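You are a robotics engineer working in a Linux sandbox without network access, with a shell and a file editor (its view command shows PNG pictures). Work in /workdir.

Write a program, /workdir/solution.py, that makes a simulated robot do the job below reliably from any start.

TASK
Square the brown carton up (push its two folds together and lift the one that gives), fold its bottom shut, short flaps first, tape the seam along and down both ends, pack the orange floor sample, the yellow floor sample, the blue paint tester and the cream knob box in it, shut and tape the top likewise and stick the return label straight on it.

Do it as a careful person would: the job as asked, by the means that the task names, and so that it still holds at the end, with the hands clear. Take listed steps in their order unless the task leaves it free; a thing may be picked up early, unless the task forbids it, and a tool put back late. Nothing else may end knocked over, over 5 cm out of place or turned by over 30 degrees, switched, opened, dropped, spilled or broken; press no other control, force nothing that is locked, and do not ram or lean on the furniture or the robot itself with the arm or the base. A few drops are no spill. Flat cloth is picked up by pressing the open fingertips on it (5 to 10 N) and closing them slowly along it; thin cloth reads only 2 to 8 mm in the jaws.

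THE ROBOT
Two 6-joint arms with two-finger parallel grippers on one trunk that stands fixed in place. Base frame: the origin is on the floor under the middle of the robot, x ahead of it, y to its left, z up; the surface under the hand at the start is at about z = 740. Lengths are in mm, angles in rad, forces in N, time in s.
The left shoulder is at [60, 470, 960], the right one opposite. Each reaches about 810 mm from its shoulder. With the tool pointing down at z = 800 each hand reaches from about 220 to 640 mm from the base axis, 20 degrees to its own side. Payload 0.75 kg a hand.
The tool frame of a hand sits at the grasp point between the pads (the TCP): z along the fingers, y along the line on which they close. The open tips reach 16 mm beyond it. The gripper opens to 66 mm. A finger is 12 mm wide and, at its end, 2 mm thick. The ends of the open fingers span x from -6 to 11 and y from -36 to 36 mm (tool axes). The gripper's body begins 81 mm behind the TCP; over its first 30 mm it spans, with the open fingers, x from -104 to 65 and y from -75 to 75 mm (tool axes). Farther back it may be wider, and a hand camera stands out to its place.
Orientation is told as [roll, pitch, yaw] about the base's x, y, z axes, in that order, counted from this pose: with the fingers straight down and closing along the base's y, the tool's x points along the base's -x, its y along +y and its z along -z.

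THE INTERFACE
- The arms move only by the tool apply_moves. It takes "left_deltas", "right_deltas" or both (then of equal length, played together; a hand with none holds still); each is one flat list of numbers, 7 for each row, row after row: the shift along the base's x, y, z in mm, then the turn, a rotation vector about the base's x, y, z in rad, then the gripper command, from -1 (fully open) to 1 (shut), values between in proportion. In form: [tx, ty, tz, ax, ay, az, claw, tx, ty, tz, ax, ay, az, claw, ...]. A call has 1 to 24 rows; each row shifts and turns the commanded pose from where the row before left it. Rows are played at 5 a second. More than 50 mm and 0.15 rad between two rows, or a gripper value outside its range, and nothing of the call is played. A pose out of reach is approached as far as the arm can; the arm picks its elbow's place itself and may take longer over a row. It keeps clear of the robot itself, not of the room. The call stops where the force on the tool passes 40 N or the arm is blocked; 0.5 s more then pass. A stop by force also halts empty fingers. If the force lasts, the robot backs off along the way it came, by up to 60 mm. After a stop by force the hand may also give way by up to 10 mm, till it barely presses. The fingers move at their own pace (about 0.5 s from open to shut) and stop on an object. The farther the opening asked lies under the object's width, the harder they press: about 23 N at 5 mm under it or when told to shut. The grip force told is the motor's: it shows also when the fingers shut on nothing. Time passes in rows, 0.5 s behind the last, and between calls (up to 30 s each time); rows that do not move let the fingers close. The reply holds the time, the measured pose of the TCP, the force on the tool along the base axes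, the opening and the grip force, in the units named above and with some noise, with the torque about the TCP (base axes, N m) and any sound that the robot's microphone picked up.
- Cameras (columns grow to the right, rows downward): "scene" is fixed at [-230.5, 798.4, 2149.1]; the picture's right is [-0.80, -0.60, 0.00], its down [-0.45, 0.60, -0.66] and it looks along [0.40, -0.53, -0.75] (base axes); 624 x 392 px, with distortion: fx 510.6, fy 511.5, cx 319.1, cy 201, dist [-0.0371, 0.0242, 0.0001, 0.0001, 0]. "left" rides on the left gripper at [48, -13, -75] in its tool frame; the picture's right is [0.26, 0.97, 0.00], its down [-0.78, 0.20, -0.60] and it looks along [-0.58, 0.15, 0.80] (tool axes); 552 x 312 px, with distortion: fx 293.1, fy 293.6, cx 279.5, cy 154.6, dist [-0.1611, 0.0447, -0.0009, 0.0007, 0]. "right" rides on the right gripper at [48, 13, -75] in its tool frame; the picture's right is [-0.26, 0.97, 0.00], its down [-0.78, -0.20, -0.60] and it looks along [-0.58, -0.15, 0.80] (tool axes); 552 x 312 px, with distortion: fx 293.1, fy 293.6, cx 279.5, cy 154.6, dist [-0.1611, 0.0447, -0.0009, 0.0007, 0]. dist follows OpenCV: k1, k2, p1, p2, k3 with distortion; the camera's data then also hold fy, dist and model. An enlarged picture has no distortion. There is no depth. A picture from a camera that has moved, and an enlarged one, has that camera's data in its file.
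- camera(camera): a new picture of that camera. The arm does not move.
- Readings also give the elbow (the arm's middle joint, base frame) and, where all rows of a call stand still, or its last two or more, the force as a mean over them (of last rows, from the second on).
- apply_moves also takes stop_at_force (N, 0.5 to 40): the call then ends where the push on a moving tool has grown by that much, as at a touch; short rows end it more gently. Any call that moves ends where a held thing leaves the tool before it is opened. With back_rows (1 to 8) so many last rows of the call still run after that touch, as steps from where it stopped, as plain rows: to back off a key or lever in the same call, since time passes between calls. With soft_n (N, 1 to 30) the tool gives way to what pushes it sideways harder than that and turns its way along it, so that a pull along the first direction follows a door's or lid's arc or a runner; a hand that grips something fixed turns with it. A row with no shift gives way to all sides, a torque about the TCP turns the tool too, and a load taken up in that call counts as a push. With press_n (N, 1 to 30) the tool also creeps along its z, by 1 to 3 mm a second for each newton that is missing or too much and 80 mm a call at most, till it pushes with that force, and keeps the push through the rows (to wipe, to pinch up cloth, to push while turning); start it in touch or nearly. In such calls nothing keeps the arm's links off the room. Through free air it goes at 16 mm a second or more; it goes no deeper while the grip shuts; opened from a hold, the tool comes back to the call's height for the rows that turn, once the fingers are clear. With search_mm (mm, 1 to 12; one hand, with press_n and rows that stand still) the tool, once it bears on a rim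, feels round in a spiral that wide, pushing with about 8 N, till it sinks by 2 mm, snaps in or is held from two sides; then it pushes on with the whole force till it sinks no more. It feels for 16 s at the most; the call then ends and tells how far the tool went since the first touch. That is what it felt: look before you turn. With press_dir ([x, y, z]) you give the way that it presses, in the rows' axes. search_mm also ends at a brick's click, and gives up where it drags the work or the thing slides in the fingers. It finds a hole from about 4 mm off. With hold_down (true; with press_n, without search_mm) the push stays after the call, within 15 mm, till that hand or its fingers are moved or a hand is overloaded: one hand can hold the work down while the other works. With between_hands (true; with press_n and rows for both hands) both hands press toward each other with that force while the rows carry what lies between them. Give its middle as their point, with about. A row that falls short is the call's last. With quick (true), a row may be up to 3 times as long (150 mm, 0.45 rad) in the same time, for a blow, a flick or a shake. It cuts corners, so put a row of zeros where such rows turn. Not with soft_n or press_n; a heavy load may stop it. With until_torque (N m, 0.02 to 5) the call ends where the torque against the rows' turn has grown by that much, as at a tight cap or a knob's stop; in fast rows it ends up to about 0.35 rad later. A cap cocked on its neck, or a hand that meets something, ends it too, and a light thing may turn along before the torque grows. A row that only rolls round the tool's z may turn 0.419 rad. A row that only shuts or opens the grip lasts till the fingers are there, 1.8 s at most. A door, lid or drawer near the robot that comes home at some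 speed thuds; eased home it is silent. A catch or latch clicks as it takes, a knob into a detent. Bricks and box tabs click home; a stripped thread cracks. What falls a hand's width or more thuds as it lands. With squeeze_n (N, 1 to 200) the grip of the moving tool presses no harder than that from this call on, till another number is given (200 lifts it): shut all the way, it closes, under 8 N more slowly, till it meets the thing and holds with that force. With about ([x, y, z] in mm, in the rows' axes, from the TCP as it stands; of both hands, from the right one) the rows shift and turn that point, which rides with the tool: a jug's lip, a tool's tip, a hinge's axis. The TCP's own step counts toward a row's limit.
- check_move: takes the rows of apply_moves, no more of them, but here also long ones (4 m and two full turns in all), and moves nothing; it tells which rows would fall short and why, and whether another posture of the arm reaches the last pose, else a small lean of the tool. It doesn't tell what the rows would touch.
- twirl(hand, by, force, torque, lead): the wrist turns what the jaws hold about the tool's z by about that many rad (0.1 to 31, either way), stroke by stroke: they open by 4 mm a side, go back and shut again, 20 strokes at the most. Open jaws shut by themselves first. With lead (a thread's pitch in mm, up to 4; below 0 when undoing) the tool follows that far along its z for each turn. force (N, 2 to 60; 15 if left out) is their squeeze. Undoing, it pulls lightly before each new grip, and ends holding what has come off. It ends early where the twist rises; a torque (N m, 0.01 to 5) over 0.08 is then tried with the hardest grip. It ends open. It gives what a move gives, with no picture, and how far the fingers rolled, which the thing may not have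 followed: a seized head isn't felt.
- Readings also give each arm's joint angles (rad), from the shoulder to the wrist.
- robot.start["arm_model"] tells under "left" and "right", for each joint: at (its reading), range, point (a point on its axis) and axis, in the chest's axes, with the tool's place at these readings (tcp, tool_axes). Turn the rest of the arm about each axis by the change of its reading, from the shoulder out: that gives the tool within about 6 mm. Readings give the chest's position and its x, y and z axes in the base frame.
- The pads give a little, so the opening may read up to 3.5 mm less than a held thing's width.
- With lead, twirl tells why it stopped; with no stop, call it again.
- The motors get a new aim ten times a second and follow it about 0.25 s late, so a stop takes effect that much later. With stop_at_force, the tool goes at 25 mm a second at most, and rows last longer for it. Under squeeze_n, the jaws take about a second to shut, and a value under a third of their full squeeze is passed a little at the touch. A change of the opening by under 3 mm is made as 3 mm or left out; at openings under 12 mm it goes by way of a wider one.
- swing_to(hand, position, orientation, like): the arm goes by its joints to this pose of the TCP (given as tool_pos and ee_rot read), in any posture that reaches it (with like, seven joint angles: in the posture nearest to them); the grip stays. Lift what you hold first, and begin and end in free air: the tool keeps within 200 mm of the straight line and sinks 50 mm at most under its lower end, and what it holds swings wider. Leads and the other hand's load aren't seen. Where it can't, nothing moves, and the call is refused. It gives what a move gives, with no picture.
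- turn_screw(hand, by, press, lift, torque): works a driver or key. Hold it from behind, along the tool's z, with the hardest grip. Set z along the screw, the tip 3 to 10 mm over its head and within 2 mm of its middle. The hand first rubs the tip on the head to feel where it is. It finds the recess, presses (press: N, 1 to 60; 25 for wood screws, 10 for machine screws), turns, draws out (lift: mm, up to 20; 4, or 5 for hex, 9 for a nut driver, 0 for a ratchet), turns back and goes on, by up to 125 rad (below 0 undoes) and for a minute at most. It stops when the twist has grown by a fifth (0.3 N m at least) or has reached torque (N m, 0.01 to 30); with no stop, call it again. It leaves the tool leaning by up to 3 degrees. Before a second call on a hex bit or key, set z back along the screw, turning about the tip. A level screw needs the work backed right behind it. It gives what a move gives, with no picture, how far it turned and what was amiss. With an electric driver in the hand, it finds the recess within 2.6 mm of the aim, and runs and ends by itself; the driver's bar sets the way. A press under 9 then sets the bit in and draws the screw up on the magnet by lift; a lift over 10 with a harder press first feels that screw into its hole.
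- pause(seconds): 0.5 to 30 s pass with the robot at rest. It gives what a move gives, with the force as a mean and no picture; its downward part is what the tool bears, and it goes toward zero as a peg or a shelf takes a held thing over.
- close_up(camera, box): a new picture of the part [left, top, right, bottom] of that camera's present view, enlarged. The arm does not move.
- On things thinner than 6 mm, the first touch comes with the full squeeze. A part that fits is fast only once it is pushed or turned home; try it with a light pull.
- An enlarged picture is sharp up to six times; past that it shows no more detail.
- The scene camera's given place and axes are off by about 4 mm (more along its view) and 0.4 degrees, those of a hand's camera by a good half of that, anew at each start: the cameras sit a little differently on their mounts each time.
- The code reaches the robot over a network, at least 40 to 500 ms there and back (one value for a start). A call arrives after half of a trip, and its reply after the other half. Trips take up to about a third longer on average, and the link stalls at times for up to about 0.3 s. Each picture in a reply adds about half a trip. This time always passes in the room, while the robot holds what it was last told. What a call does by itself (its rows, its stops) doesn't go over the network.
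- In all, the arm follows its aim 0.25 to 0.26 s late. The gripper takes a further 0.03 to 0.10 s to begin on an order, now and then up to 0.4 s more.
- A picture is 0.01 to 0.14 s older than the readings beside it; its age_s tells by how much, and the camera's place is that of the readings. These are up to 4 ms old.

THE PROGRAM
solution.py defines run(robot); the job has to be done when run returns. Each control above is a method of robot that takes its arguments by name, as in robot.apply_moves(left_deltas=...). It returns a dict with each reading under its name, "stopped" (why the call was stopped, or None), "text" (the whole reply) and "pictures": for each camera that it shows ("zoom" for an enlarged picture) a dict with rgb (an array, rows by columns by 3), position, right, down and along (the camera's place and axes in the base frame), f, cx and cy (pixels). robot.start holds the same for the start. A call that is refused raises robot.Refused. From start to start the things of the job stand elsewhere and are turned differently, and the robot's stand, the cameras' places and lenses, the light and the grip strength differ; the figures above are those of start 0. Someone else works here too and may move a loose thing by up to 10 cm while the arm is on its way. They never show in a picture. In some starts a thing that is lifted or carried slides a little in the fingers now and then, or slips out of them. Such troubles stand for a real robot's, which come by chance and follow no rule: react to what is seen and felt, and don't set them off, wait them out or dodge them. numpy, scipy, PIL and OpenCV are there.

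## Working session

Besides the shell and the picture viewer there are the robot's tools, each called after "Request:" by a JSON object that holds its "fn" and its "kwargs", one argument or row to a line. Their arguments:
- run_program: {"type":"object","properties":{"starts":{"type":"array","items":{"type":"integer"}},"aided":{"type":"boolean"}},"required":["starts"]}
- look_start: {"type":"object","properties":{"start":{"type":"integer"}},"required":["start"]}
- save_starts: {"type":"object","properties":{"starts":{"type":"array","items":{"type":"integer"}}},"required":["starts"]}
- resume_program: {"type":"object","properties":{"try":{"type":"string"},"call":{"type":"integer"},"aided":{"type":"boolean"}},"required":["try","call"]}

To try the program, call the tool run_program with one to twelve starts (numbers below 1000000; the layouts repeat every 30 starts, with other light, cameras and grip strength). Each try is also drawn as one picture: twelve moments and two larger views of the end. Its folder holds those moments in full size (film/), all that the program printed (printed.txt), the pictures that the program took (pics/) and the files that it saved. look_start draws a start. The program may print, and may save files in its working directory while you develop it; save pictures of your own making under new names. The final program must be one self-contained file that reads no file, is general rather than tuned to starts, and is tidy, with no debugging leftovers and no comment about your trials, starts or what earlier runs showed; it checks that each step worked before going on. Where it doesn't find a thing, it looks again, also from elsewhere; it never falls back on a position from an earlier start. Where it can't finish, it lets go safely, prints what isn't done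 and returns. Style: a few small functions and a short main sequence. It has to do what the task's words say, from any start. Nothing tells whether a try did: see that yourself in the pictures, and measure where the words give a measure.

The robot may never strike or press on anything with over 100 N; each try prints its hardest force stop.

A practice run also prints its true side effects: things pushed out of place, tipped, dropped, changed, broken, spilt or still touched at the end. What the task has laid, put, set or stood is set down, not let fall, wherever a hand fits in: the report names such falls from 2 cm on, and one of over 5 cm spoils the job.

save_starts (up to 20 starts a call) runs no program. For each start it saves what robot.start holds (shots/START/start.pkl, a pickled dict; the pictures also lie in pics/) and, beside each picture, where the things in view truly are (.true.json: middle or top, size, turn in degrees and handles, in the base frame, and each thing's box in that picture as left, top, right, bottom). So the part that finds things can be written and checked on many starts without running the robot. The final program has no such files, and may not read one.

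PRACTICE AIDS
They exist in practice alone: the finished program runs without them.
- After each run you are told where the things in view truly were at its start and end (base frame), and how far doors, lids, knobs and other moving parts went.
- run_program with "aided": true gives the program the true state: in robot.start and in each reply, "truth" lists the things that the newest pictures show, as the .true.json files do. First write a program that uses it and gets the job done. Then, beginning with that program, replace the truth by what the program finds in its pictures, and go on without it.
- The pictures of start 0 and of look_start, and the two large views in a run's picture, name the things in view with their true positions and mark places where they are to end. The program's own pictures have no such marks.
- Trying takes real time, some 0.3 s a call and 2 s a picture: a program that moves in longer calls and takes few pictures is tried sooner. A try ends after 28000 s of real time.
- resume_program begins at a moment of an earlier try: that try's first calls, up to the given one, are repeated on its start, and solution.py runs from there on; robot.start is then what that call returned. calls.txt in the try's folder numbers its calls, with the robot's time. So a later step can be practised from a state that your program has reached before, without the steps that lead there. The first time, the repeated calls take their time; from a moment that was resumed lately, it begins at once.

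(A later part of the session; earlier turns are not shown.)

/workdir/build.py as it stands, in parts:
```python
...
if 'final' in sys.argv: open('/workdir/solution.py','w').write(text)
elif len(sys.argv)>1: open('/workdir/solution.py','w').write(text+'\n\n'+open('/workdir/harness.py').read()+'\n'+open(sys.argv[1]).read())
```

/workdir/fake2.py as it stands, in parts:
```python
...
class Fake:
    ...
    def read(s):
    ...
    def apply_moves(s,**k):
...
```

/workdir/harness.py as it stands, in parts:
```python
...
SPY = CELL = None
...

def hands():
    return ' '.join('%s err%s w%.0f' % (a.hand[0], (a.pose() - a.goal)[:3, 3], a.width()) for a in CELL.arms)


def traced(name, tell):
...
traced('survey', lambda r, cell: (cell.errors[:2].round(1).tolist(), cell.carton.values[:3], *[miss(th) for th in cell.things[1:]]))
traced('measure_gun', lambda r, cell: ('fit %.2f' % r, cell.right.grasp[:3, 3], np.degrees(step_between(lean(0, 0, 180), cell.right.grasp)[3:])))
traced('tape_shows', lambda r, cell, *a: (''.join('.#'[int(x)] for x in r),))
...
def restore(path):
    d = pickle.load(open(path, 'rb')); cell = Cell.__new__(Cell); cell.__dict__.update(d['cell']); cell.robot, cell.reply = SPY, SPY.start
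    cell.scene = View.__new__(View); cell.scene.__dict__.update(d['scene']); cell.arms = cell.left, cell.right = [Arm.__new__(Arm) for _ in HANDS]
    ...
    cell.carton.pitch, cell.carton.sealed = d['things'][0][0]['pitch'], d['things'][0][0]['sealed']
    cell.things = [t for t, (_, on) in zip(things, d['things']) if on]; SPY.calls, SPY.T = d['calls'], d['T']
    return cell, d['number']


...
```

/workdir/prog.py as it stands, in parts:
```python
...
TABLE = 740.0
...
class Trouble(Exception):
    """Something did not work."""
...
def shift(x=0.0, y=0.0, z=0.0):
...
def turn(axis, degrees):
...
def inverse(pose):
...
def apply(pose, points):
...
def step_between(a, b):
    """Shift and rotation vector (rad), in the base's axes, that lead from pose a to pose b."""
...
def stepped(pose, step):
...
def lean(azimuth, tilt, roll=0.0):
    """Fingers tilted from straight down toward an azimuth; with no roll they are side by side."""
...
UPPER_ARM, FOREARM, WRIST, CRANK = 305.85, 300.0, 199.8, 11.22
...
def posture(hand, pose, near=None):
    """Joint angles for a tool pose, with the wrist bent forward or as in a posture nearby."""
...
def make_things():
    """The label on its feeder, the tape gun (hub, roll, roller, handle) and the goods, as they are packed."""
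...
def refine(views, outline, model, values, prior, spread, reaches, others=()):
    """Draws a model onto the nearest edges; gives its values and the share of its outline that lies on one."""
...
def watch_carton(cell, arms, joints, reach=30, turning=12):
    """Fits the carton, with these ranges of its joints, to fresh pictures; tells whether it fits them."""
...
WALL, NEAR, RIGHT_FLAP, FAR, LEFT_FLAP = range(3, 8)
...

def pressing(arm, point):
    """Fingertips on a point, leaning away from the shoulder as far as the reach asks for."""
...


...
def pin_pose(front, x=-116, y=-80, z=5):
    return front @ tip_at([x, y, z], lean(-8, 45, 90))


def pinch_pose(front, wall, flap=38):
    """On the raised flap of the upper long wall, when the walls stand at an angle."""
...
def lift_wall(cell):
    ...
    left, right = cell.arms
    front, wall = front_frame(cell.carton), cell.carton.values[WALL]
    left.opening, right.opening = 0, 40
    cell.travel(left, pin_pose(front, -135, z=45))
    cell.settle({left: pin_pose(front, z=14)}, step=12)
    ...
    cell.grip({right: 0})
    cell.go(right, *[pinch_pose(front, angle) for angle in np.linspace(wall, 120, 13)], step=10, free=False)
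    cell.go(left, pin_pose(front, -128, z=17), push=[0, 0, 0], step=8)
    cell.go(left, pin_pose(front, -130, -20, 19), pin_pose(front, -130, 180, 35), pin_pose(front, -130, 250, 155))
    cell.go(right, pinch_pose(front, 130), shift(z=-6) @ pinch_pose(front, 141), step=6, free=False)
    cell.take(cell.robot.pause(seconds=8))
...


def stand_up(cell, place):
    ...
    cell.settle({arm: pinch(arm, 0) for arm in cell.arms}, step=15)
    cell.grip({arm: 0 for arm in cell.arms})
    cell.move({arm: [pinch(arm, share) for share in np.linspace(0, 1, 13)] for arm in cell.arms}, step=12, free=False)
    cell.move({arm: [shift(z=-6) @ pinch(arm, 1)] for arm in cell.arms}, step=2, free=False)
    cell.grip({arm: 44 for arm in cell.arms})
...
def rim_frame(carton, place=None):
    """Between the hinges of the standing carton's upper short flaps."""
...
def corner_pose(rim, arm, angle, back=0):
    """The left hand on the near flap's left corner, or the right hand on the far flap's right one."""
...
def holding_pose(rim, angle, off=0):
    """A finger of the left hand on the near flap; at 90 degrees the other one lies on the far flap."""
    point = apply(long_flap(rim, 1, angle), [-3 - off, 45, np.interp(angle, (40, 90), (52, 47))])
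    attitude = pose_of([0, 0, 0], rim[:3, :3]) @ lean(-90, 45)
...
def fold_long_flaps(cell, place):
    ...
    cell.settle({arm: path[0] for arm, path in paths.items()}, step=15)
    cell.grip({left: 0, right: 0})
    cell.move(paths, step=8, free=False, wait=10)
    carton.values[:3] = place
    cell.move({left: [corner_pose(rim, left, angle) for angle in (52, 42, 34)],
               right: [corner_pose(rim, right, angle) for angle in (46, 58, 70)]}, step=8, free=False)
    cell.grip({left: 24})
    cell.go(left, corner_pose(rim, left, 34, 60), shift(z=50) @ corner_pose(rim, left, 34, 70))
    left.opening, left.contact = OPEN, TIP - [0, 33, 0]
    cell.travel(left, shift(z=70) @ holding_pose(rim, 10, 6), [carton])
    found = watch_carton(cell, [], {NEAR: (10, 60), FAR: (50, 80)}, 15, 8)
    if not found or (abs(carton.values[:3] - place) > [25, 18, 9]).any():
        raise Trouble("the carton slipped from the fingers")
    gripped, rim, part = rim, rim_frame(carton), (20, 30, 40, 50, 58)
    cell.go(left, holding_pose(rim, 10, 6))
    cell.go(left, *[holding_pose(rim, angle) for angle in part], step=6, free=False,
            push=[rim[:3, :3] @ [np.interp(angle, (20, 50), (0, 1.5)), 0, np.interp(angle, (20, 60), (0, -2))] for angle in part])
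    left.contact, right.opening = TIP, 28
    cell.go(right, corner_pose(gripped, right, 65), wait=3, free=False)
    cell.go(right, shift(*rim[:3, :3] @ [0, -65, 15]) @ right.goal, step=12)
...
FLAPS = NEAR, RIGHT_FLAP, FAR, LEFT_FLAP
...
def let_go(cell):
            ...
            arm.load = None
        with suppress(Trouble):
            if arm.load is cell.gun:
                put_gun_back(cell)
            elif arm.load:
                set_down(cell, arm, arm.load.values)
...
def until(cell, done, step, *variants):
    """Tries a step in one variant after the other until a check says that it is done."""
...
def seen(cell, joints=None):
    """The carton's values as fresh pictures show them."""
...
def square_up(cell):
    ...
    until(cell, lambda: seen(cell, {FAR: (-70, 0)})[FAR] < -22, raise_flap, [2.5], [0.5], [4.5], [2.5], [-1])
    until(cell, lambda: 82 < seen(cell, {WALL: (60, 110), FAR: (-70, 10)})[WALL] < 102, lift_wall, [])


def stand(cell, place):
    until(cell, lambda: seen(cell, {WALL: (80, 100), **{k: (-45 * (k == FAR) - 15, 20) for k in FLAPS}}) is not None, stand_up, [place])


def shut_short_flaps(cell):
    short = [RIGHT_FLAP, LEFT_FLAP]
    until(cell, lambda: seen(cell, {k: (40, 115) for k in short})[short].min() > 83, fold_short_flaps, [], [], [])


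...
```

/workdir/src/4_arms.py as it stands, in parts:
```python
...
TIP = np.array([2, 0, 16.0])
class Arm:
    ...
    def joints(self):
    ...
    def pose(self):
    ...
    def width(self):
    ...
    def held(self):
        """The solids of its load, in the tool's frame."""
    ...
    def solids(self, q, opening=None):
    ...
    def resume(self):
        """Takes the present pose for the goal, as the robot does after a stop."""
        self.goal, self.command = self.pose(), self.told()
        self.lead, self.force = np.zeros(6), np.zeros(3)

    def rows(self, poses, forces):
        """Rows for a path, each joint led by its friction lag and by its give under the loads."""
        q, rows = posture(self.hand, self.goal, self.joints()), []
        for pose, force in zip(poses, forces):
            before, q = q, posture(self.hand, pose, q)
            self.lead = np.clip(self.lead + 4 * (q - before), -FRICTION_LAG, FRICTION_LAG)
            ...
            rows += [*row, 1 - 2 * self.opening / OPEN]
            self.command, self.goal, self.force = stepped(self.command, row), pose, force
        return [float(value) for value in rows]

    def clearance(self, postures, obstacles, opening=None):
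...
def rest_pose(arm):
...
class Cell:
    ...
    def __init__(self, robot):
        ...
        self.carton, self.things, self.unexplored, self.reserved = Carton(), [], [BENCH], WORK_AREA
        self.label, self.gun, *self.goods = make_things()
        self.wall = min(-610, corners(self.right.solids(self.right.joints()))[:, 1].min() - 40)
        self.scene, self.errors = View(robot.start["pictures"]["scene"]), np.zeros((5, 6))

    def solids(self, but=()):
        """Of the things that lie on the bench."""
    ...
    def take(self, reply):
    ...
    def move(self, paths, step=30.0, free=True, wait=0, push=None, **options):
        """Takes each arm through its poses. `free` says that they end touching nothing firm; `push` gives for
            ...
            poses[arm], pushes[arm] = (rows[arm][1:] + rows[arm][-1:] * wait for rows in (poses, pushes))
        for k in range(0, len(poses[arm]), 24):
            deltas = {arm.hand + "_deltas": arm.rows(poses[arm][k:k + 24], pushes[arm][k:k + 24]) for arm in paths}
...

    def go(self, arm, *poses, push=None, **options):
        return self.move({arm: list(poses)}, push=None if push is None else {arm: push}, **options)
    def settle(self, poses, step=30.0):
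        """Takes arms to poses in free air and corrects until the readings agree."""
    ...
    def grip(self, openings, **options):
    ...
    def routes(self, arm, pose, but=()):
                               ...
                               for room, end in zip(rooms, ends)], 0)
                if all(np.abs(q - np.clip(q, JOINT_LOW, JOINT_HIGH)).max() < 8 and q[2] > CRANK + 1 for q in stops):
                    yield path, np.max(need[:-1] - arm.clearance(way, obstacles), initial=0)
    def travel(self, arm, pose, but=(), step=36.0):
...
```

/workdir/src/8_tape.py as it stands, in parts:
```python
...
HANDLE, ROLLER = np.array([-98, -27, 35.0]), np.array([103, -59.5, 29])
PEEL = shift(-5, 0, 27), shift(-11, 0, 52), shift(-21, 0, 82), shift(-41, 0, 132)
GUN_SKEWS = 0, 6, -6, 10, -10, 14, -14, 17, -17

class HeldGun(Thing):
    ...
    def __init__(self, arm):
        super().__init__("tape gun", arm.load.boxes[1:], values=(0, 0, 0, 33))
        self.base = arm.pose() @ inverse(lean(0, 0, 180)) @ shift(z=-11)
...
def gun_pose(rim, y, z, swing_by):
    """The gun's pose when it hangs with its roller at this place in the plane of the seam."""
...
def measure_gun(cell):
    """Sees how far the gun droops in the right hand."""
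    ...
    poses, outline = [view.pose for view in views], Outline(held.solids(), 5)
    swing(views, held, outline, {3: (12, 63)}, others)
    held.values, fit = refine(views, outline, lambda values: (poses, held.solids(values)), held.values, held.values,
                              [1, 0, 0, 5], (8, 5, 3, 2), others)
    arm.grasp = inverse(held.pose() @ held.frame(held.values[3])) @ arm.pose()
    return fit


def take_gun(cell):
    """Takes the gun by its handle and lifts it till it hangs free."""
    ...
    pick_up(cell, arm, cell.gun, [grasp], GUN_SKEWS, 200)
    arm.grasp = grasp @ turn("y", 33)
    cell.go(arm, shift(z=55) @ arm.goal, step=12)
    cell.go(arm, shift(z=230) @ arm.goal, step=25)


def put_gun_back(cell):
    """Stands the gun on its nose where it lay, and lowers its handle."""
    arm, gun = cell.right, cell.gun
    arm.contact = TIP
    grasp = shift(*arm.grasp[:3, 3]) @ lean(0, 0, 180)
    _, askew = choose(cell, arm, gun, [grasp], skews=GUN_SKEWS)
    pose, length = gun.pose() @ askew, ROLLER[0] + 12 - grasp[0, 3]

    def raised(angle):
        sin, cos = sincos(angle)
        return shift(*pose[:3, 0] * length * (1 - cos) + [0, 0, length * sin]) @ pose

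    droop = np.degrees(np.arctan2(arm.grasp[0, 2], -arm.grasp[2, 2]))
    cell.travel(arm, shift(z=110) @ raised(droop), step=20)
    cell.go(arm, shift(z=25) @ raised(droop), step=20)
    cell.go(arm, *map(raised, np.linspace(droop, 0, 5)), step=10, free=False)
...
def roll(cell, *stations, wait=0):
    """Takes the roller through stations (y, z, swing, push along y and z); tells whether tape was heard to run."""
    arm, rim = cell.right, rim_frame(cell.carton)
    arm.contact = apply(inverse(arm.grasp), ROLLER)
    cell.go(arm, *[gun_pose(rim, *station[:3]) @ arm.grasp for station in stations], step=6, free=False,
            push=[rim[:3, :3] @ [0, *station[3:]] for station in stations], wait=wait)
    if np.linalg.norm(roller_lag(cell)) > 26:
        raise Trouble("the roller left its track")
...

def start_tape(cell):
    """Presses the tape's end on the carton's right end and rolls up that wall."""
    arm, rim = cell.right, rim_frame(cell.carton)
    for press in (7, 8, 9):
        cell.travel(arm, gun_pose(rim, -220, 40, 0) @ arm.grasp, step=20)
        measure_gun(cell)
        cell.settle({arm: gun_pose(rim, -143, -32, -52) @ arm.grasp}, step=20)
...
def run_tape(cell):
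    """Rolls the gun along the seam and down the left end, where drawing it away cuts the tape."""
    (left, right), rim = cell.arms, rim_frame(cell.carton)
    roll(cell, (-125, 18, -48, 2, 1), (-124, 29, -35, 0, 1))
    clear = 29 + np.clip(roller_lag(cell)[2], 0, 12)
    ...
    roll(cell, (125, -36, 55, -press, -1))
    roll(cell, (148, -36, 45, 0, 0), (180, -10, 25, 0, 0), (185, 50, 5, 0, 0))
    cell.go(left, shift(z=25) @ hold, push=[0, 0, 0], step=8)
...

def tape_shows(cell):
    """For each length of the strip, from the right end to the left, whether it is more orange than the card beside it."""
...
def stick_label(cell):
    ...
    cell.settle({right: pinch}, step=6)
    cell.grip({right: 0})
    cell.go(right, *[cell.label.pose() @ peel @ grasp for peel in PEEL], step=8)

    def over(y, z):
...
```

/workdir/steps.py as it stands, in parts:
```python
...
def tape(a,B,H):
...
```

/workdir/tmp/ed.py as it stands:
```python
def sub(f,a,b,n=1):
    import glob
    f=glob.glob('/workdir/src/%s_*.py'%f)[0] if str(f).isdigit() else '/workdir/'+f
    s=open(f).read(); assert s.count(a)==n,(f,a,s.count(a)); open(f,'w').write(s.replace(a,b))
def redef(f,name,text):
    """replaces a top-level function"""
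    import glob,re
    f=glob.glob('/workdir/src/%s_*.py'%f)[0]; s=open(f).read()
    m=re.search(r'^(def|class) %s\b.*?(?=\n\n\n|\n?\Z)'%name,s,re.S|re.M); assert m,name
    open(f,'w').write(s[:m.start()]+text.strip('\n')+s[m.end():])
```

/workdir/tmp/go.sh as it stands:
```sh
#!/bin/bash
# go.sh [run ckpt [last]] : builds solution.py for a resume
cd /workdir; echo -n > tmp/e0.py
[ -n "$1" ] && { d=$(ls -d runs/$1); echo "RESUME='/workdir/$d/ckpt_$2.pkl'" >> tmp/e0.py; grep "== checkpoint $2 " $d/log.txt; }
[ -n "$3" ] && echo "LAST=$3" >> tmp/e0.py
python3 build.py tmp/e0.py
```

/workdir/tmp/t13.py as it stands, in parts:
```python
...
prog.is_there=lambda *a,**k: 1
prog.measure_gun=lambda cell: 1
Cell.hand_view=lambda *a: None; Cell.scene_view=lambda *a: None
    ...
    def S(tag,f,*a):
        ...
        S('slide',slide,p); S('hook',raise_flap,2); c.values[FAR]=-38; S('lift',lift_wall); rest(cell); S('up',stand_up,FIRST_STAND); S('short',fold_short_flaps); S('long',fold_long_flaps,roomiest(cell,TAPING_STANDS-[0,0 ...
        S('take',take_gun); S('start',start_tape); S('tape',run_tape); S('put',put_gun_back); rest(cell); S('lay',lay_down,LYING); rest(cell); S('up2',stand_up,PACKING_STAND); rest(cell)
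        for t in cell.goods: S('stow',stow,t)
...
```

```bash
cd /workdir/tmp; cat > e.py <<'E'
from ed import *
sub(4,'''        self.lead, self.force = np.zeros(6), np.zeros(3)

''','''        self.lead, self.force = np.zeros(6), np.zeros(3)

    def make_up(self):
        """Lets the next rows make up for what the hand is off its goal."""
        self.command = stepped(self.command, step_between(self.goal, self.pose()))

''')
sub(4,'''        q, rows = posture(self.hand, self.goal, self.joints()), []
''','''        q, rows, self.trail = posture(self.hand, self.goal, self.joints()), [], []
''')
sub(4,'''stepped(self.command, row), pose, force
''','''stepped(self.command, row), pose, force
            self.trail.append((self.command, pose))
''')
s=open('../src/4_arms.py').read(); a=s.index('        for k in range(0, len(poses[arm]), 24):'); b=s.index('    def go(self')
s=s[:a]+'''        if self.play(poses, pushes, options):
            return True
        for arm in paths if free else ():
            arm.make_up()
        return False

    def play(self, poses, pushes, options):
        """Plays a row for each pose, and goes on where a row fell a little short. Tells whether a sought touch came."""
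        done = 0
        while done < max(map(len, poses.values())):
            deltas = {arm.hand + "_deltas": arm.rows(poses[arm][done:done + 24], pushes[arm][done:done + 24]) for arm in poses}
            try:
                self.take(self.robot.apply_moves(**deltas, **options))
            except self.robot.Refused as refusal:
                self.reply = {**self.reply, "stopped": str(refusal)}
            row, short = min(re.findall(r"\\(row (\\d+): [^\\n]*?short by ([\\d.]+) mm", self.reply["text"]), default=(24, 0))
            if self.reply["stopped"] or float(short) > 20:
                for arm in poses:
                    arm.resume()
                if self.reply["stopped"] and "stop_at_force" in options:
                    return True
                raise Trouble(f"a move was stopped ({self.reply['stopped'] or 'out of reach'})")
            for arm in poses if short else ():
                arm.command, arm.goal = arm.trail[int(row) - 1]
                arm.make_up()
            done += int(row)
        return False

'''+s[b:]
open('../src/4_arms.py','w').write(s)
sub(4,'''and q[2] > CRANK + 1 for q in stops):''','''and q[2] > CRANK + 1 for q in stops[2 - bool(lifts[0]):]):''')
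sub(4,'''        self.label, self.gun, *self.goods = make_things()
''','''        self.label, self.gun, *self.goods = make_things()
        self.droop = 0
''')
# wall
sub(6,'''    left.opening, right.opening = 0, 40
    cell.travel(left, pin_pose(front, -135, z=45))''','''    left.opening, right.opening = 0, 40
    cell.travel(left, pin_pose(front, -135, z=45))''')
sub(6,'np.linspace(wall, 120, 13)','np.linspace(wall, 107, 12)')
sub(6,'cell.go(right, pinch_pose(front, 130), shift','cell.go(right, pinch_pose(front, 118), pinch_pose(front, 130), shift')
sub(6,'lean(-8, 45, 90))','lean(-8, 47, 90))')
sub(9,'[WALL] < 102, lift_wall, [])','[WALL] < 102, lift_wall, [], [])')
sub(9,'seen(cell, {WALL: (60, 110), FAR: (-70, 10)})','seen(cell, {WALL: (0, 110), FAR: (-70, 10)})')
redef(9,'stand','''
def stand(cell, place):
    def stands():
        seen(cell, {WALL: (80, 100), **{k: (-45 * (k == FAR) - 15, 20) for k in FLAPS}})
        return cell.carton.pitch

    until(cell, stands, stand_up, [place], [place])
''')
# long flaps
sub(6,'''    found = watch_carton(cell, [], {NEAR: (10, 60), FAR: (50, 80)}, 15, 8)
    if not found or (abs(carton.values[:3] - place) > [25, 18, 9]).any():
        raise Trouble("the carton slipped from the fingers")
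    gripped, rim, part = rim, rim_frame(carton), (20, 30, 40, 50, 58)
    cell.go(left, holding_pose(rim, 10, 6))
''','''    cell.go(left, holding_pose(rim, 10, 6))
    part = 20, 30, 40, 50, 58
''')
sub(6,'corner_pose(gripped, right, 65), wait=3','corner_pose(rim, right, 65), wait=3')
sub(6,'''    cell.grip({left: 24})
''','''    check_pinch(cell, "long flaps")
    cell.grip({left: 24})
    cell.settle({right: shift(z=-3) @ corner_pose(rim, right, 70)}, step=8)
''')
sub(6,'''    cell.grip({left: 0, right: 0})
    cell.move(paths''','''    cell.grip({left: 0, right: 0})
    check_pinch(cell, "long flaps")
    cell.move(paths''')
sub(6,'''    cell.grip({arm: 0 for arm in cell.arms})
''','''    cell.grip({arm: 0 for arm in cell.arms})
    check_pinch(cell, "short flaps")
''')
sub(6,'''    cell.grip({right: 0})
''','''    cell.grip({right: 0})
    check_pinch(cell, "raised flap", [right])
''')
sub(6,'''def pressing(arm, point):''','''def check_pinch(cell, what, arms=None):
    if any(arm.width() < 1.2 for arm in arms or cell.arms):
        raise Trouble(f"the fingers lost the {what}")


def pressing(arm, point):''')
sub(6,'[-3 - off, 45, np.interp','[-3 - off, 58, np.interp')
sub(6,'''    left.contact, right.opening = TIP, 28
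''','''    if np.linalg.norm((left.pose() - left.goal)[:3, 3]) > 15:
        raise Trouble("the near flap does not give")
    left.contact, right.opening = TIP, 28
''')
# gun
sub(8,'{3: (12, 63)}','{3: (12, 75)}')
sub(8,'''    held.values, fit = refine(views, outline, lambda values: (poses, held.solids(values)), held.values, held.values,
                              [1, 0, 0, 5], (8, 5, 3, 2), others)
''','''    held.values, _ = refine(views, outline, lambda values: (poses, held.solids(values)), held.values, held.values,
                            [1, 0, 0, 5], (8, 5, 3, 2), others)
''')
sub(8,'''    return fit


def take_gun''','''    cell.droop = max(cell.droop, held.values[3])
    return held.values[3]


def take_gun''')
sub(8,'''    cell.go(arm, shift(z=230) @ arm.goal, step=25)
''','''    cell.go(arm, shift(z=230) @ arm.goal, step=25)
    measure_gun(cell)


def hang_gun(cell):
    """Holds the gun upright beside the carton. If it droops too far, the hand tips over till it slips back."""
    arm, tip = cell.right, 90 - cell.droop
    hanging = gun_pose(rim_frame(cell.carton), -220, 40, 0) @ shift(*HANDLE) @ lean(0, 0, 180) @ turn("y", DROOP)
    for attempt in range(4):
        cell.travel(arm, hanging, step=20)
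        droop = measure_gun(cell)
        if droop < DROOP + 8:
            return
        tip = tip + droop - DROOP if attempt else 90 - cell.droop
        cell.go(arm, hanging @ turn("y", -min(tip, 60)), step=12, wait=3)
    raise Trouble("the gun hangs askew")
''')
sub(8,'arm, tip = cell.right, 90 - cell.droop','arm, tip = cell.right, 0')
sub(8,'''GUN_SKEWS =''','''DROOP = 31
GUN_SKEWS =''')
sub(8,'values=(0, 0, 0, 33))','values=(0, 0, 0, DROOP))')
sub(8,'grasp @ turn("y", 33)','grasp @ turn("y", DROOP)')
sub(8,'''    droop = np.degrees(np.arctan2(arm.grasp[0, 2], -arm.grasp[2, 2]))
    cell.travel(arm, shift(z=110) @ raised(droop), step=20)
''','''    droop = cell.droop or DROOP
    arm.grasp = grasp @ turn("y", droop)
    cell.travel(arm, shift(z=110) @ raised(droop), step=20)
''')
sub(8,'''    arm, rim = cell.right, rim_frame(cell.carton)
    for press in (7, 8, 9):
        cell.travel(arm, gun_pose(rim, -220, 40, 0) @ arm.grasp, step=20)
        measure_gun(cell)
''','''    arm, rim = cell.right, rim_frame(cell.carton)
    for press in (7, 8, 9):
        hang_gun(cell)
''')
s=open('../src/8_tape.py').read(); a=s.index('    roll(cell, (148, -36, 45'); b=s.index('def tape_shows')
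s=s[:a]+'''

def draw_off(cell):
    """Draws the gun away from the carton, which cuts the tape, and then the hand that holds the flaps."""
    (left, right), rim = cell.arms, rim_frame(cell.carton)
    _, y, z = apply(inverse(rim) @ right.pose() @ inverse(right.grasp), ROLLER)
    way = [(y, 60, 0)] if z > 12 or abs(y) < 100 else np.array([(148, z, 45), (180, -10, 25), (185, 50, 5)]) * [np.sign(y), 1, np.sign(y)]
    cell.go(right, *[gun_pose(rim, *station) @ right.grasp for station in way], push=[0, 0, 0], step=6)
    cell.go(left, shift(z=25) @ left.goal, push=[0, 0, 0], step=8)
    cell.go(left, shift(-20, 120, 40) @ left.goal)
    cell.travel(left, rest_pose(left))
    cell.go(right, *[gun_pose(rim, y, 130, 0) @ right.grasp for y in (min(way[-1][0], 150), -220)])


'''+s[b:]
open('../src/8_tape.py','w').write(s)
sub(8,'''down the left end, where drawing it away cuts the tape."""''','''down the left end, while the left hand makes way and holds the carton."""''')
sub(8,'''    (left, right), rim = cell.arms, rim_frame(cell.carton)
    roll(cell, (-125, 18''','''    left, rim = cell.left, rim_frame(cell.carton)
    roll(cell, (-125, 18''')
sub(9,'''    start_tape(cell)
    run_tape(cell)
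''','''    try:
        start_tape(cell)
        run_tape(cell)
    finally:
        draw_off(cell)
''')
sub(9,'''        with suppress(Trouble):
            pinching''','''        with suppress(Trouble):
            if arm.load:
                cell.go(arm, shift(z=TABLE - arm.goal[2, 3]) @ arm.goal, step=5, stop_at_force=12)
            arm.load, pinching''')
sub(9,'arm.load, pinching = arm.opening','arm.load, pinching = None, arm.opening')
sub('harness.py',"""traced('measure_gun', lambda r, cell: ('fit %.2f' % r, cell.right.grasp[:3, 3], np.degrees(step_between(lean(0, 0, 180), cell.right.grasp)[3:])))""",
"""traced('measure_gun', lambda r, cell: ('droop %.0f' % r, 'grip %.1f' % cell.reply['right_grip_force'], cell.right.width(), true_droop()))""")
sub('harness.py','def hands():','''def true_droop():
    g = SPY.T.get('red tape gun')
    if not g: return ''
    d = np.array(g['centre']) - g['handles'][0]; d = CELL.right.pose()[:3, :3].T @ d; return 'true %.0f' % np.degrees(np.arctan2(d[2], d[0]))


def hands():''')
sub('harness.py',"cell.things = [t for","cell.droop = getattr(cell, 'droop', 0); cell.things = [t for")
sub('tmp/t13.py',"prog.measure_gun=lambda cell: 1","""def mg(cell):
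    cell.n=getattr(cell,'n',0)+1; d=(50,50,31)[(cell.n-1)%3]; cell.right.grasp=shift(*HANDLE)@lean(0,0,180)@turn('y',d); cell.droop=50; return d
prog.measure_gun=mg; prog.check_pinch=lambda *a: 0""")
sub('tmp/t13.py',"S('tape',run_tape);","S('tape',run_tape); S('off',draw_off);",2)
E
python3 e.py; cd ..; tmp/go.sh; cd tmp;  (timeout 575 python3 t13.py 17 26 0  > o1.txt 2>&1 &) ; timeout 575 python3 t13.py 14 1 5 > o2.txt 2>&1; sleep 5; cat o1.txt o2.txt | sed 's/label{Rcarto=-1, Lcarto=-1}//' | cut -c1-400
```

```text
17  (458, 4, 0) lift{Lplat=6, Rtape =3} tape{Rarm=3} off{Rarm=6} stow{Lpaint=3} tape{Rarm=3} off{Rarm=2}  395 1012 47s
26  (462, -20, 0) tape{Rarm=4} put{Rlabel=4} stow{Lyello=3} long2{Rtape =5} tape{Rarm=1} off{Rarm=3}  392 995 37s
0  (462, -20, 0) tape{Rarm=4} tape{Rarm=1} off{Rarm=3}  429 1094 40s
14  clear{Lknob =-15} (462, -20, 0) tape{Rarm=4} tape{Rarm=1} off{Rarm=3}  390 1016 46s
1  (462, -20, 0) tape{Rarm=4} stow{Lyello=3} start{Rlabel=0} tape{Rarm=1} off{Rarm=3}  434 1120 42s
5  (455, -10, -4) lift{Lplat=3, Rplat=6} up{Lq5=-1} tape{Rarm=4} tape{Rarm=1} off{Rarm=3}  379 985 35s
```

Request:
{"fn": "run_program", "kwargs": {
  "starts": [14,17,26,1],
  "aided": true
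}}

```text
start 14: the program ran to its end; ended at 1229 s after 469 calls; force stops 2, the hardest at 40 N; side effects: none; picture: runs/084_start14/film.png
truly, at the start (base frame, mm): brown carton middle [478.0, 70.0, 742.0], turned -90.0 degrees; orange floor sample middle [380.0, 326.0, 750.0], turned -67.0 degrees; brown carton inside top [433.0, 70.0, 823.0], turned -90.0 degrees; yellow floor sample middle [466.0, 275.0, 750.0], turned -92.0 degrees; blue paint tester middle [548.0, 285.0, 760.0], turned -141.0 degrees; cream knob box middle [728.0, 265.0, 759.0], turned -72.0 degrees; return label middle [698.0, -200.0, 815.0], turned -90.0 degrees; brown carton left bottom flap middle [391.0, 100.0, 748.0], turned to 0.0 degrees (shut 90.0, open 0.0); brown carton left wall middle [478.0, 100.0, 748.0], turned to 2.0 degrees (shut 90.0, open 0.0); brown carton front bottom flap middle [387.0, 70.0, 742.0], turned to 0.0 degrees (shut 90.0, open 0.0); brown carton back bottom flap middle [387.0, -90.0, 751.0], turned to 0.0 degrees (shut 90.0, open 0.0); brown carton right bottom flap middle [391.0, -120.0, 745.0], turned to -0.0 degrees (shut 90.0, open 0.0); brown carton left top flap middle [565.0, 100.0, 748.0], turned to 0.0 degrees (shut 90.0, open 0.0); brown carton front top flap middle [569.0, 70.0, 742.0], turned to 0.0 degrees (shut 90.0, open 0.0); brown carton back wall middle [478.0, -90.0, 751.0], turned to 178.0 degrees (shut 90.0, open 0.0); brown carton right wall middle [478.0, -120.0, 745.0], turned to 2.0 degrees (shut 90.0, open 0.0)
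truly, at the end (base frame, mm): brown carton middle [355.0, -141.0, 871.0], turned -36.0 degrees; orange floor sample middle [363.0, 371.0, 750.0], turned 1.0 degrees; brown carton inside top [403.0, -75.0, 916.0], turned -36.0 degrees; yellow floor sample middle [466.0, 275.0, 750.0], turned -92.0 degrees; blue paint tester middle [465.0, 373.0, 760.0], turned -143.0 degrees; cream knob box middle [604.0, 281.0, 759.0], turned -59.0 degrees; return label middle [698.0, -200.0, 815.0], turned -90.0 degrees; brown carton front bottom flap middle [379.0, -108.0, 922.0], turned to 90.7 degrees (shut 90.0, open 0.0); brown carton right bottom flap middle [461.0, -116.0, 914.0], turned to 95.9 degrees (shut 90.0, open 0.0); brown carton right wall middle [494.0, -140.0, 871.0], turned to 89.8 degrees (shut 90.0, open 0.0); red tape gun middle [490.0, -331.0, 769.0], turned -6.0 degrees; brown carton front top flap middle [356.0, -140.0, 780.0], turned to 1.9 degrees (shut 90.0, open 0.0); brown carton left bottom flap middle [345.0, -33.0, 914.0], turned to 96.4 degrees (shut 90.0, open 0.0); brown carton back bottom flap middle [427.0, -42.0, 922.0], turned to 90.6 degrees (shut 90.0, open 0.0); brown carton right top flap middle [494.0, -140.0, 784.0], turned to 0.1 degrees (shut 90.0, open 0.0); brown carton left wall middle [312.0, -10.0, 871.0], turned to 89.8 degrees (shut 90.0, open 0.0)
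truly, parts that move: brown carton left bottom flap turns from 90 (shut) to 0 (open) degrees: 0 at the start, -12.6 to 166.9 on the way, 96.4 at the end; brown carton left wall turns from 90 (shut) to 0 (open) degrees: 2 at the start, 2 to 135 on the way, 89.8 at the end; brown carton front bottom flap turns from 90 (shut) to 0 (open) degrees: 0 at the start, -0.7 to 90.7 on the way, 90.7 at the end; brown carton back bottom flap turns from 90 (shut) to 0 (open) degrees: 0 at the start, -79.3 to 90.8 on the way, 90.6 at the end; brown carton right bottom flap turns from 90 (shut) to 0 (open) degrees: -0 at the start, -7.9 to 167.1 on the way, 95.9 at the end; brown carton left top flap turns from 90 (shut) to 0 (open) degrees: 0 at the start, 0 to 0 on the way, -0 at the end; brown carton front top flap turns from 90 (shut) to 0 (open) degrees: 0 at the start, -1.2 to 2.1 on the way, 1.9 at the end; brown carton back wall turns from 90 (shut) to 0 (open) degrees: 178 at the start, 45 to 178 on the way, 90.2 at the end
STOP in shut and tape the bottom shut and tape: a move was stopped (stopped in row 4 (right hand): the force on the tool passed its limit at 40 N (the readings are from after the stop); the commanded pose is now the measured one)

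start 17: the program ran to its end; ended at 1058 s after 495 calls; force stops 0; side effects: none; picture: runs/084_start17/film.png
truly, at the start (base frame, mm): brown carton middle [366.0, 53.0, 742.0], turned -77.0 degrees; orange floor sample middle [329.0, 315.0, 750.0], turned -72.0 degrees; brown carton inside top [323.0, 42.0, 823.0], turned -77.0 degrees; yellow floor sample middle [472.0, 276.0, 750.0], turned -114.0 degrees; blue paint tester middle [608.0, 96.0, 760.0], turned 142.0 degrees; cream knob box middle [577.0, 232.0, 759.0], turned -31.0 degrees; return label middle [667.0, -182.0, 815.0], turned -90.0 degrees; brown carton back bottom flap middle [315.0, -124.0, 751.0], turned to 0.0 degrees (shut 90.0, open 0.0); brown carton back wall middle [403.0, -103.0, 751.0], turned to 178.0 degrees (shut 90.0, open 0.0); brown carton front bottom flap middle [277.0, 32.0, 742.0], turned to 0.0 degrees (shut 90.0, open 0.0); brown carton left bottom flap middle [274.0, 62.0, 748.0], turned to 0.0 degrees (shut 90.0, open 0.0); brown carton left top flap middle [444.0, 102.0, 748.0], turned to 0.0 degrees (shut 90.0, open 0.0); brown carton left wall middle [359.0, 82.0, 748.0], turned to 2.0 degrees (shut 90.0, open 0.0); brown carton back top flap middle [492.0, -81.0, 751.0], turned to 0.0 degrees (shut 90.0, open 0.0); brown carton front top flap middle [455.0, 74.0, 742.0], turned to 0.0 degrees (shut 90.0, open 0.0); red tape gun middle [435.0, -264.0, 769.0], turned -3.0 degrees
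truly, at the end (base frame, mm): brown carton middle [342.0, -112.0, 871.0], turned -39.0 degrees; orange floor sample middle [368.0, 375.0, 750.0], turned 1.0 degrees; brown carton inside top [393.0, -48.0, 916.0], turned -39.0 degrees; yellow floor sample middle [549.0, 376.0, 750.0], turned -3.0 degrees; blue paint tester middle [571.0, 289.0, 760.0], turned 137.0 degrees; cream knob box middle [468.0, 302.0, 759.0], turned 1.0 degrees; return label middle [667.0, -182.0, 815.0], turned -90.0 degrees; brown carton front bottom flap middle [367.0, -80.0, 922.0], turned to 90.4 degrees (shut 90.0, open 0.0); red tape gun middle [423.0, -271.0, 769.0], turned -3.0 degrees; brown carton right bottom flap middle [451.0, -93.0, 915.0], turned to 94.9 degrees (shut 90.0, open 0.0); brown carton right wall middle [482.0, -119.0, 871.0], turned to 87.9 degrees (shut 90.0, open 0.0); brown carton front top flap middle [343.0, -111.0, 780.0], turned to 2.2 degrees (shut 90.0, open 0.0); brown carton left bottom flap middle [338.0, -6.0, 915.0], turned to 95.0 degrees (shut 90.0, open 0.0); brown carton back bottom flap middle [423.0, -19.0, 922.0], turned to 90.4 degrees (shut 90.0, open 0.0); brown carton left wall middle [307.0, 20.0, 871.0], turned to 87.9 degrees (shut 90.0, open 0.0); brown carton right top flap middle [482.0, -119.0, 784.0], turned to 0.3 degrees (shut 90.0, open 0.0)
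truly, parts that move: brown carton back bottom flap turns from 90 (shut) to 0 (open) degrees: 0 at the start, -81.7 to 90.5 on the way, 90.4 at the end; brown carton back wall turns from 90 (shut) to 0 (open) degrees: 178 at the start, 45 to 178 on the way, 92.1 at the end; brown carton front bottom flap turns from 90 (shut) to 0 (open) degrees: 0 at the start, -0.1 to 90.5 on the way, 90.4 at the end; brown carton left bottom flap turns from 90 (shut) to 0 (open) degrees: 0 at the start, -13.9 to 167 on the way, 95 at the end; brown carton left top flap turns from 90 (shut) to 0 (open) degrees: 0 at the start, -0.2 to 0 on the way, -0.1 at the end; brown carton left wall turns from 90 (shut) to 0 (open) degrees: 2 at the start, 2 to 135 on the way, 87.9 at the end; brown carton back top flap turns from 90 (shut) to 0 (open) degrees: 0 at the start, -0.9 to 3.1 on the way, -0.7 at the end; brown carton front top flap turns from 90 (shut) to 0 (open) degrees: 0 at the start, -1 to 2.5 on the way, 2.2 at the end
STOP in shut and tape the bottom shut and tape: a move was stopped (stopped in row 4 (right hand): the held thing left the tool; the commanded pose is now the measured one)

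start 26: the program ran to its end; ended at 1161 s after 532 calls; force stops 0; side effects: none; picture: runs/084_start26/film.png
truly, at the start (base frame, mm): brown carton middle [398.0, 4.0, 742.0], turned -76.0 degrees; orange floor sample middle [325.0, 196.0, 750.0], turned -24.0 degrees; brown carton inside top [355.0, -7.0, 823.0], turned -76.0 degrees; yellow floor sample middle [510.0, 255.0, 750.0], turned -129.0 degrees; blue paint tester middle [353.0, 337.0, 760.0], turned -11.0 degrees; cream knob box middle [664.0, 241.0, 759.0], turned -152.0 degrees; return label middle [676.0, -276.0, 815.0], turned -86.0 degrees; brown carton left bottom flap middle [306.0, 13.0, 748.0], turned to 0.0 degrees (shut 90.0, open 0.0); brown carton front bottom flap middle [309.0, -18.0, 742.0], turned to 0.0 degrees (shut 90.0, open 0.0); brown carton left wall middle [391.0, 33.0, 748.0], turned to 2.0 degrees (shut 90.0, open 0.0); brown carton back bottom flap middle [347.0, -173.0, 751.0], turned to 0.0 degrees (shut 90.0, open 0.0); brown carton back wall middle [436.0, -151.0, 751.0], turned to 178.0 degrees (shut 90.0, open 0.0); brown carton left top flap middle [476.0, 54.0, 748.0], turned to 0.0 degrees (shut 90.0, open 0.0); brown carton front top flap middle [487.0, 26.0, 742.0], turned to 0.0 degrees (shut 90.0, open 0.0); brown carton back top flap middle [525.0, -130.0, 751.0], turned to 0.0 degrees (shut 90.0, open 0.0); red tape gun middle [453.0, -332.0, 769.0], turned 20.0 degrees
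truly, at the end (base frame, mm): brown carton middle [328.0, -145.0, 871.0], turned -45.0 degrees; orange floor sample middle [484.0, 288.0, 750.0], turned -1.0 degrees; brown carton inside top [386.0, -87.0, 916.0], turned -45.0 degrees; yellow floor sample middle [471.0, 365.0, 750.0], turned 179.0 degrees; blue paint tester middle [353.0, 337.0, 760.0], turned -11.0 degrees; cream knob box middle [610.0, 363.0, 759.0], turned 180.0 degrees; return label middle [676.0, -276.0, 815.0], turned -86.0 degrees; brown carton front bottom flap middle [357.0, -116.0, 922.0], turned to 90.5 degrees (shut 90.0, open 0.0); brown carton right bottom flap middle [438.0, -138.0, 913.0], turned to 97.7 degrees (shut 90.0, open 0.0); red tape gun middle [440.0, -344.0, 769.0], turned 39.0 degrees; brown carton right wall middle [467.0, -166.0, 871.0], turned to 88.8 degrees (shut 90.0, open 0.0); brown carton front top flap middle [329.0, -145.0, 780.0], turned to 0.9 degrees (shut 90.0, open 0.0); brown carton back bottom flap middle [417.0, -60.0, 922.0], turned to 90.6 degrees (shut 90.0, open 0.0); brown carton left bottom flap middle [335.0, -39.0, 915.0], turned to 94.8 degrees (shut 90.0, open 0.0); brown carton right top flap middle [466.0, -166.0, 784.0], turned to 0.3 degrees (shut 90.0, open 0.0); brown carton left wall middle [307.0, -10.0, 871.0], turned to 88.8 degrees (shut 90.0, open 0.0)
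truly, parts that move: brown carton left bottom flap turns from 90 (shut) to 0 (open) degrees: 0 at the start, -12.9 to 167.2 on the way, 94.8 at the end; brown carton front bottom flap turns from 90 (shut) to 0 (open) degrees: 0 at the start, -0.1 to 90.6 on the way, 90.5 at the end; brown carton left wall turns from 90 (shut) to 0 (open) degrees: 2 at the start, 2 to 135 on the way, 88.8 at the end; brown carton back bottom flap turns from 90 (shut) to 0 (open) degrees: 0 at the start, -73.8 to 90.7 on the way, 90.6 at the end; brown carton back wall turns from 90 (shut) to 0 (open) degrees: 178 at the start, 45 to 178 on the way, 91.2 at the end; brown carton left top flap turns from 90 (shut) to 0 (open) degrees: 0 at the start, -0.2 to 0 on the way, -0.2 at the end; brown carton front top flap turns from 90 (shut) to 0 (open) degrees: 0 at the start, -1.4 to 1.9 on the way, 0.9 at the end; brown carton back top flap turns from 90 (shut) to 0 (open) degrees: 0 at the start, -0.1 to 4.4 on the way, 1.7 at the end
STOP in shut and tape the bottom shut and tape: the roller left its track

start 1: the program ran to its end; ended at 1417 s after 601 calls; force stops 0; side effects: none; picture: runs/084_start1/film.png
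truly, at the start (base frame, mm): brown carton middle [428.0, -30.0, 742.0], turned -90.0 degrees; orange floor sample middle [305.0, 145.0, 750.0], turned 135.0 degrees; brown carton inside top [383.0, -30.0, 823.0], turned -90.0 degrees; yellow floor sample middle [416.0, 175.0, 750.0], turned -92.0 degrees; blue paint tester middle [616.0, -33.0, 760.0], turned -165.0 degrees; cream knob box middle [618.0, 197.0, 759.0], turned 0.0 degrees; return label middle [648.0, -300.0, 815.0], turned -90.0 degrees; brown carton left bottom flap middle [341.0, 0.0, 748.0], turned to 0.0 degrees (shut 90.0, open 0.0); brown carton left wall middle [428.0, 0.0, 748.0], turned to 2.0 degrees (shut 90.0, open 0.0); brown carton back bottom flap middle [337.0, -190.0, 751.0], turned to 0.0 degrees (shut 90.0, open 0.0); brown carton front bottom flap middle [337.0, -30.0, 742.0], turned to 0.0 degrees (shut 90.0, open 0.0); brown carton back wall middle [428.0, -190.0, 751.0], turned to 178.0 degrees (shut 90.0, open 0.0); brown carton left top flap middle [515.0, 0.0, 748.0], turned to 0.0 degrees (shut 90.0, open 0.0); brown carton back top flap middle [519.0, -190.0, 751.0], turned to 0.0 degrees (shut 90.0, open 0.0); brown carton front top flap middle [519.0, -30.0, 742.0], turned to 0.0 degrees (shut 90.0, open 0.0); red tape gun middle [452.0, -418.0, 769.0], turned 5.0 degrees
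truly, at the end (base frame, mm): brown carton middle [326.0, -140.0, 871.0], turned -45.0 degrees; orange floor sample middle [488.0, 291.0, 750.0], turned 180.0 degrees; brown carton inside top [384.0, -82.0, 916.0], turned -45.0 degrees; yellow floor sample middle [488.0, 365.0, 750.0], turned 179.0 degrees; blue paint tester middle [608.0, 365.0, 760.0], turned 101.0 degrees; cream knob box middle [345.0, 368.0, 759.0], turned -1.0 degrees; return label middle [648.0, -300.0, 815.0], turned -90.0 degrees; brown carton front bottom flap middle [355.0, -111.0, 922.0], turned to 90.4 degrees (shut 90.0, open 0.0); brown carton right bottom flap middle [437.0, -134.0, 915.0], turned to 94.8 degrees (shut 90.0, open 0.0); brown carton right wall middle [465.0, -164.0, 871.0], turned to 87.6 degrees (shut 90.0, open 0.0); red tape gun middle [462.0, -393.0, 769.0], turned 19.0 degrees; brown carton back bottom flap middle [417.0, -58.0, 922.0], turned to 90.4 degrees (shut 90.0, open 0.0); brown carton left bottom flap middle [334.0, -35.0, 915.0], turned to 95.2 degrees (shut 90.0, open 0.0); brown carton right top flap middle [465.0, -164.0, 784.0], turned to 0.2 degrees (shut 90.0, open 0.0); brown carton left wall middle [307.0, -6.0, 871.0], turned to 87.6 degrees (shut 90.0, open 0.0)
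truly, parts that move: brown carton left bottom flap turns from 90 (shut) to 0 (open) degrees: 0 at the start, -13.2 to 167.2 on the way, 95.2 at the end; brown carton left wall turns from 90 (shut) to 0 (open) degrees: 2 at the start, 2 to 135 on the way, 87.6 at the end; brown carton back bottom flap turns from 90 (shut) to 0 (open) degrees: 0 at the start, -81.4 to 90.4 on the way, 90.4 at the end; brown carton front bottom flap turns from 90 (shut) to 0 (open) degrees: 0 at the start, -0.5 to 90.4 on the way, 90.4 at the end; brown carton back wall turns from 90 (shut) to 0 (open) degrees: 178 at the start, 45 to 178 on the way, 92.4 at the end; brown carton left top flap turns from 90 (shut) to 0 (open) degrees: 0 at the start, -0.1 to 0 on the way, -0 at the end; brown carton back top flap turns from 90 (shut) to 0 (open) degrees: 0 at the start, -0.9 to 3 on the way, 0.5 at the end; brown carton front top flap turns from 90 (shut) to 0 (open) degrees: 0 at the start, -0.9 to 2.7 on the way, 1.1 at the end
STOP in shut and tape the bottom shut and tape: the roller left its track
```

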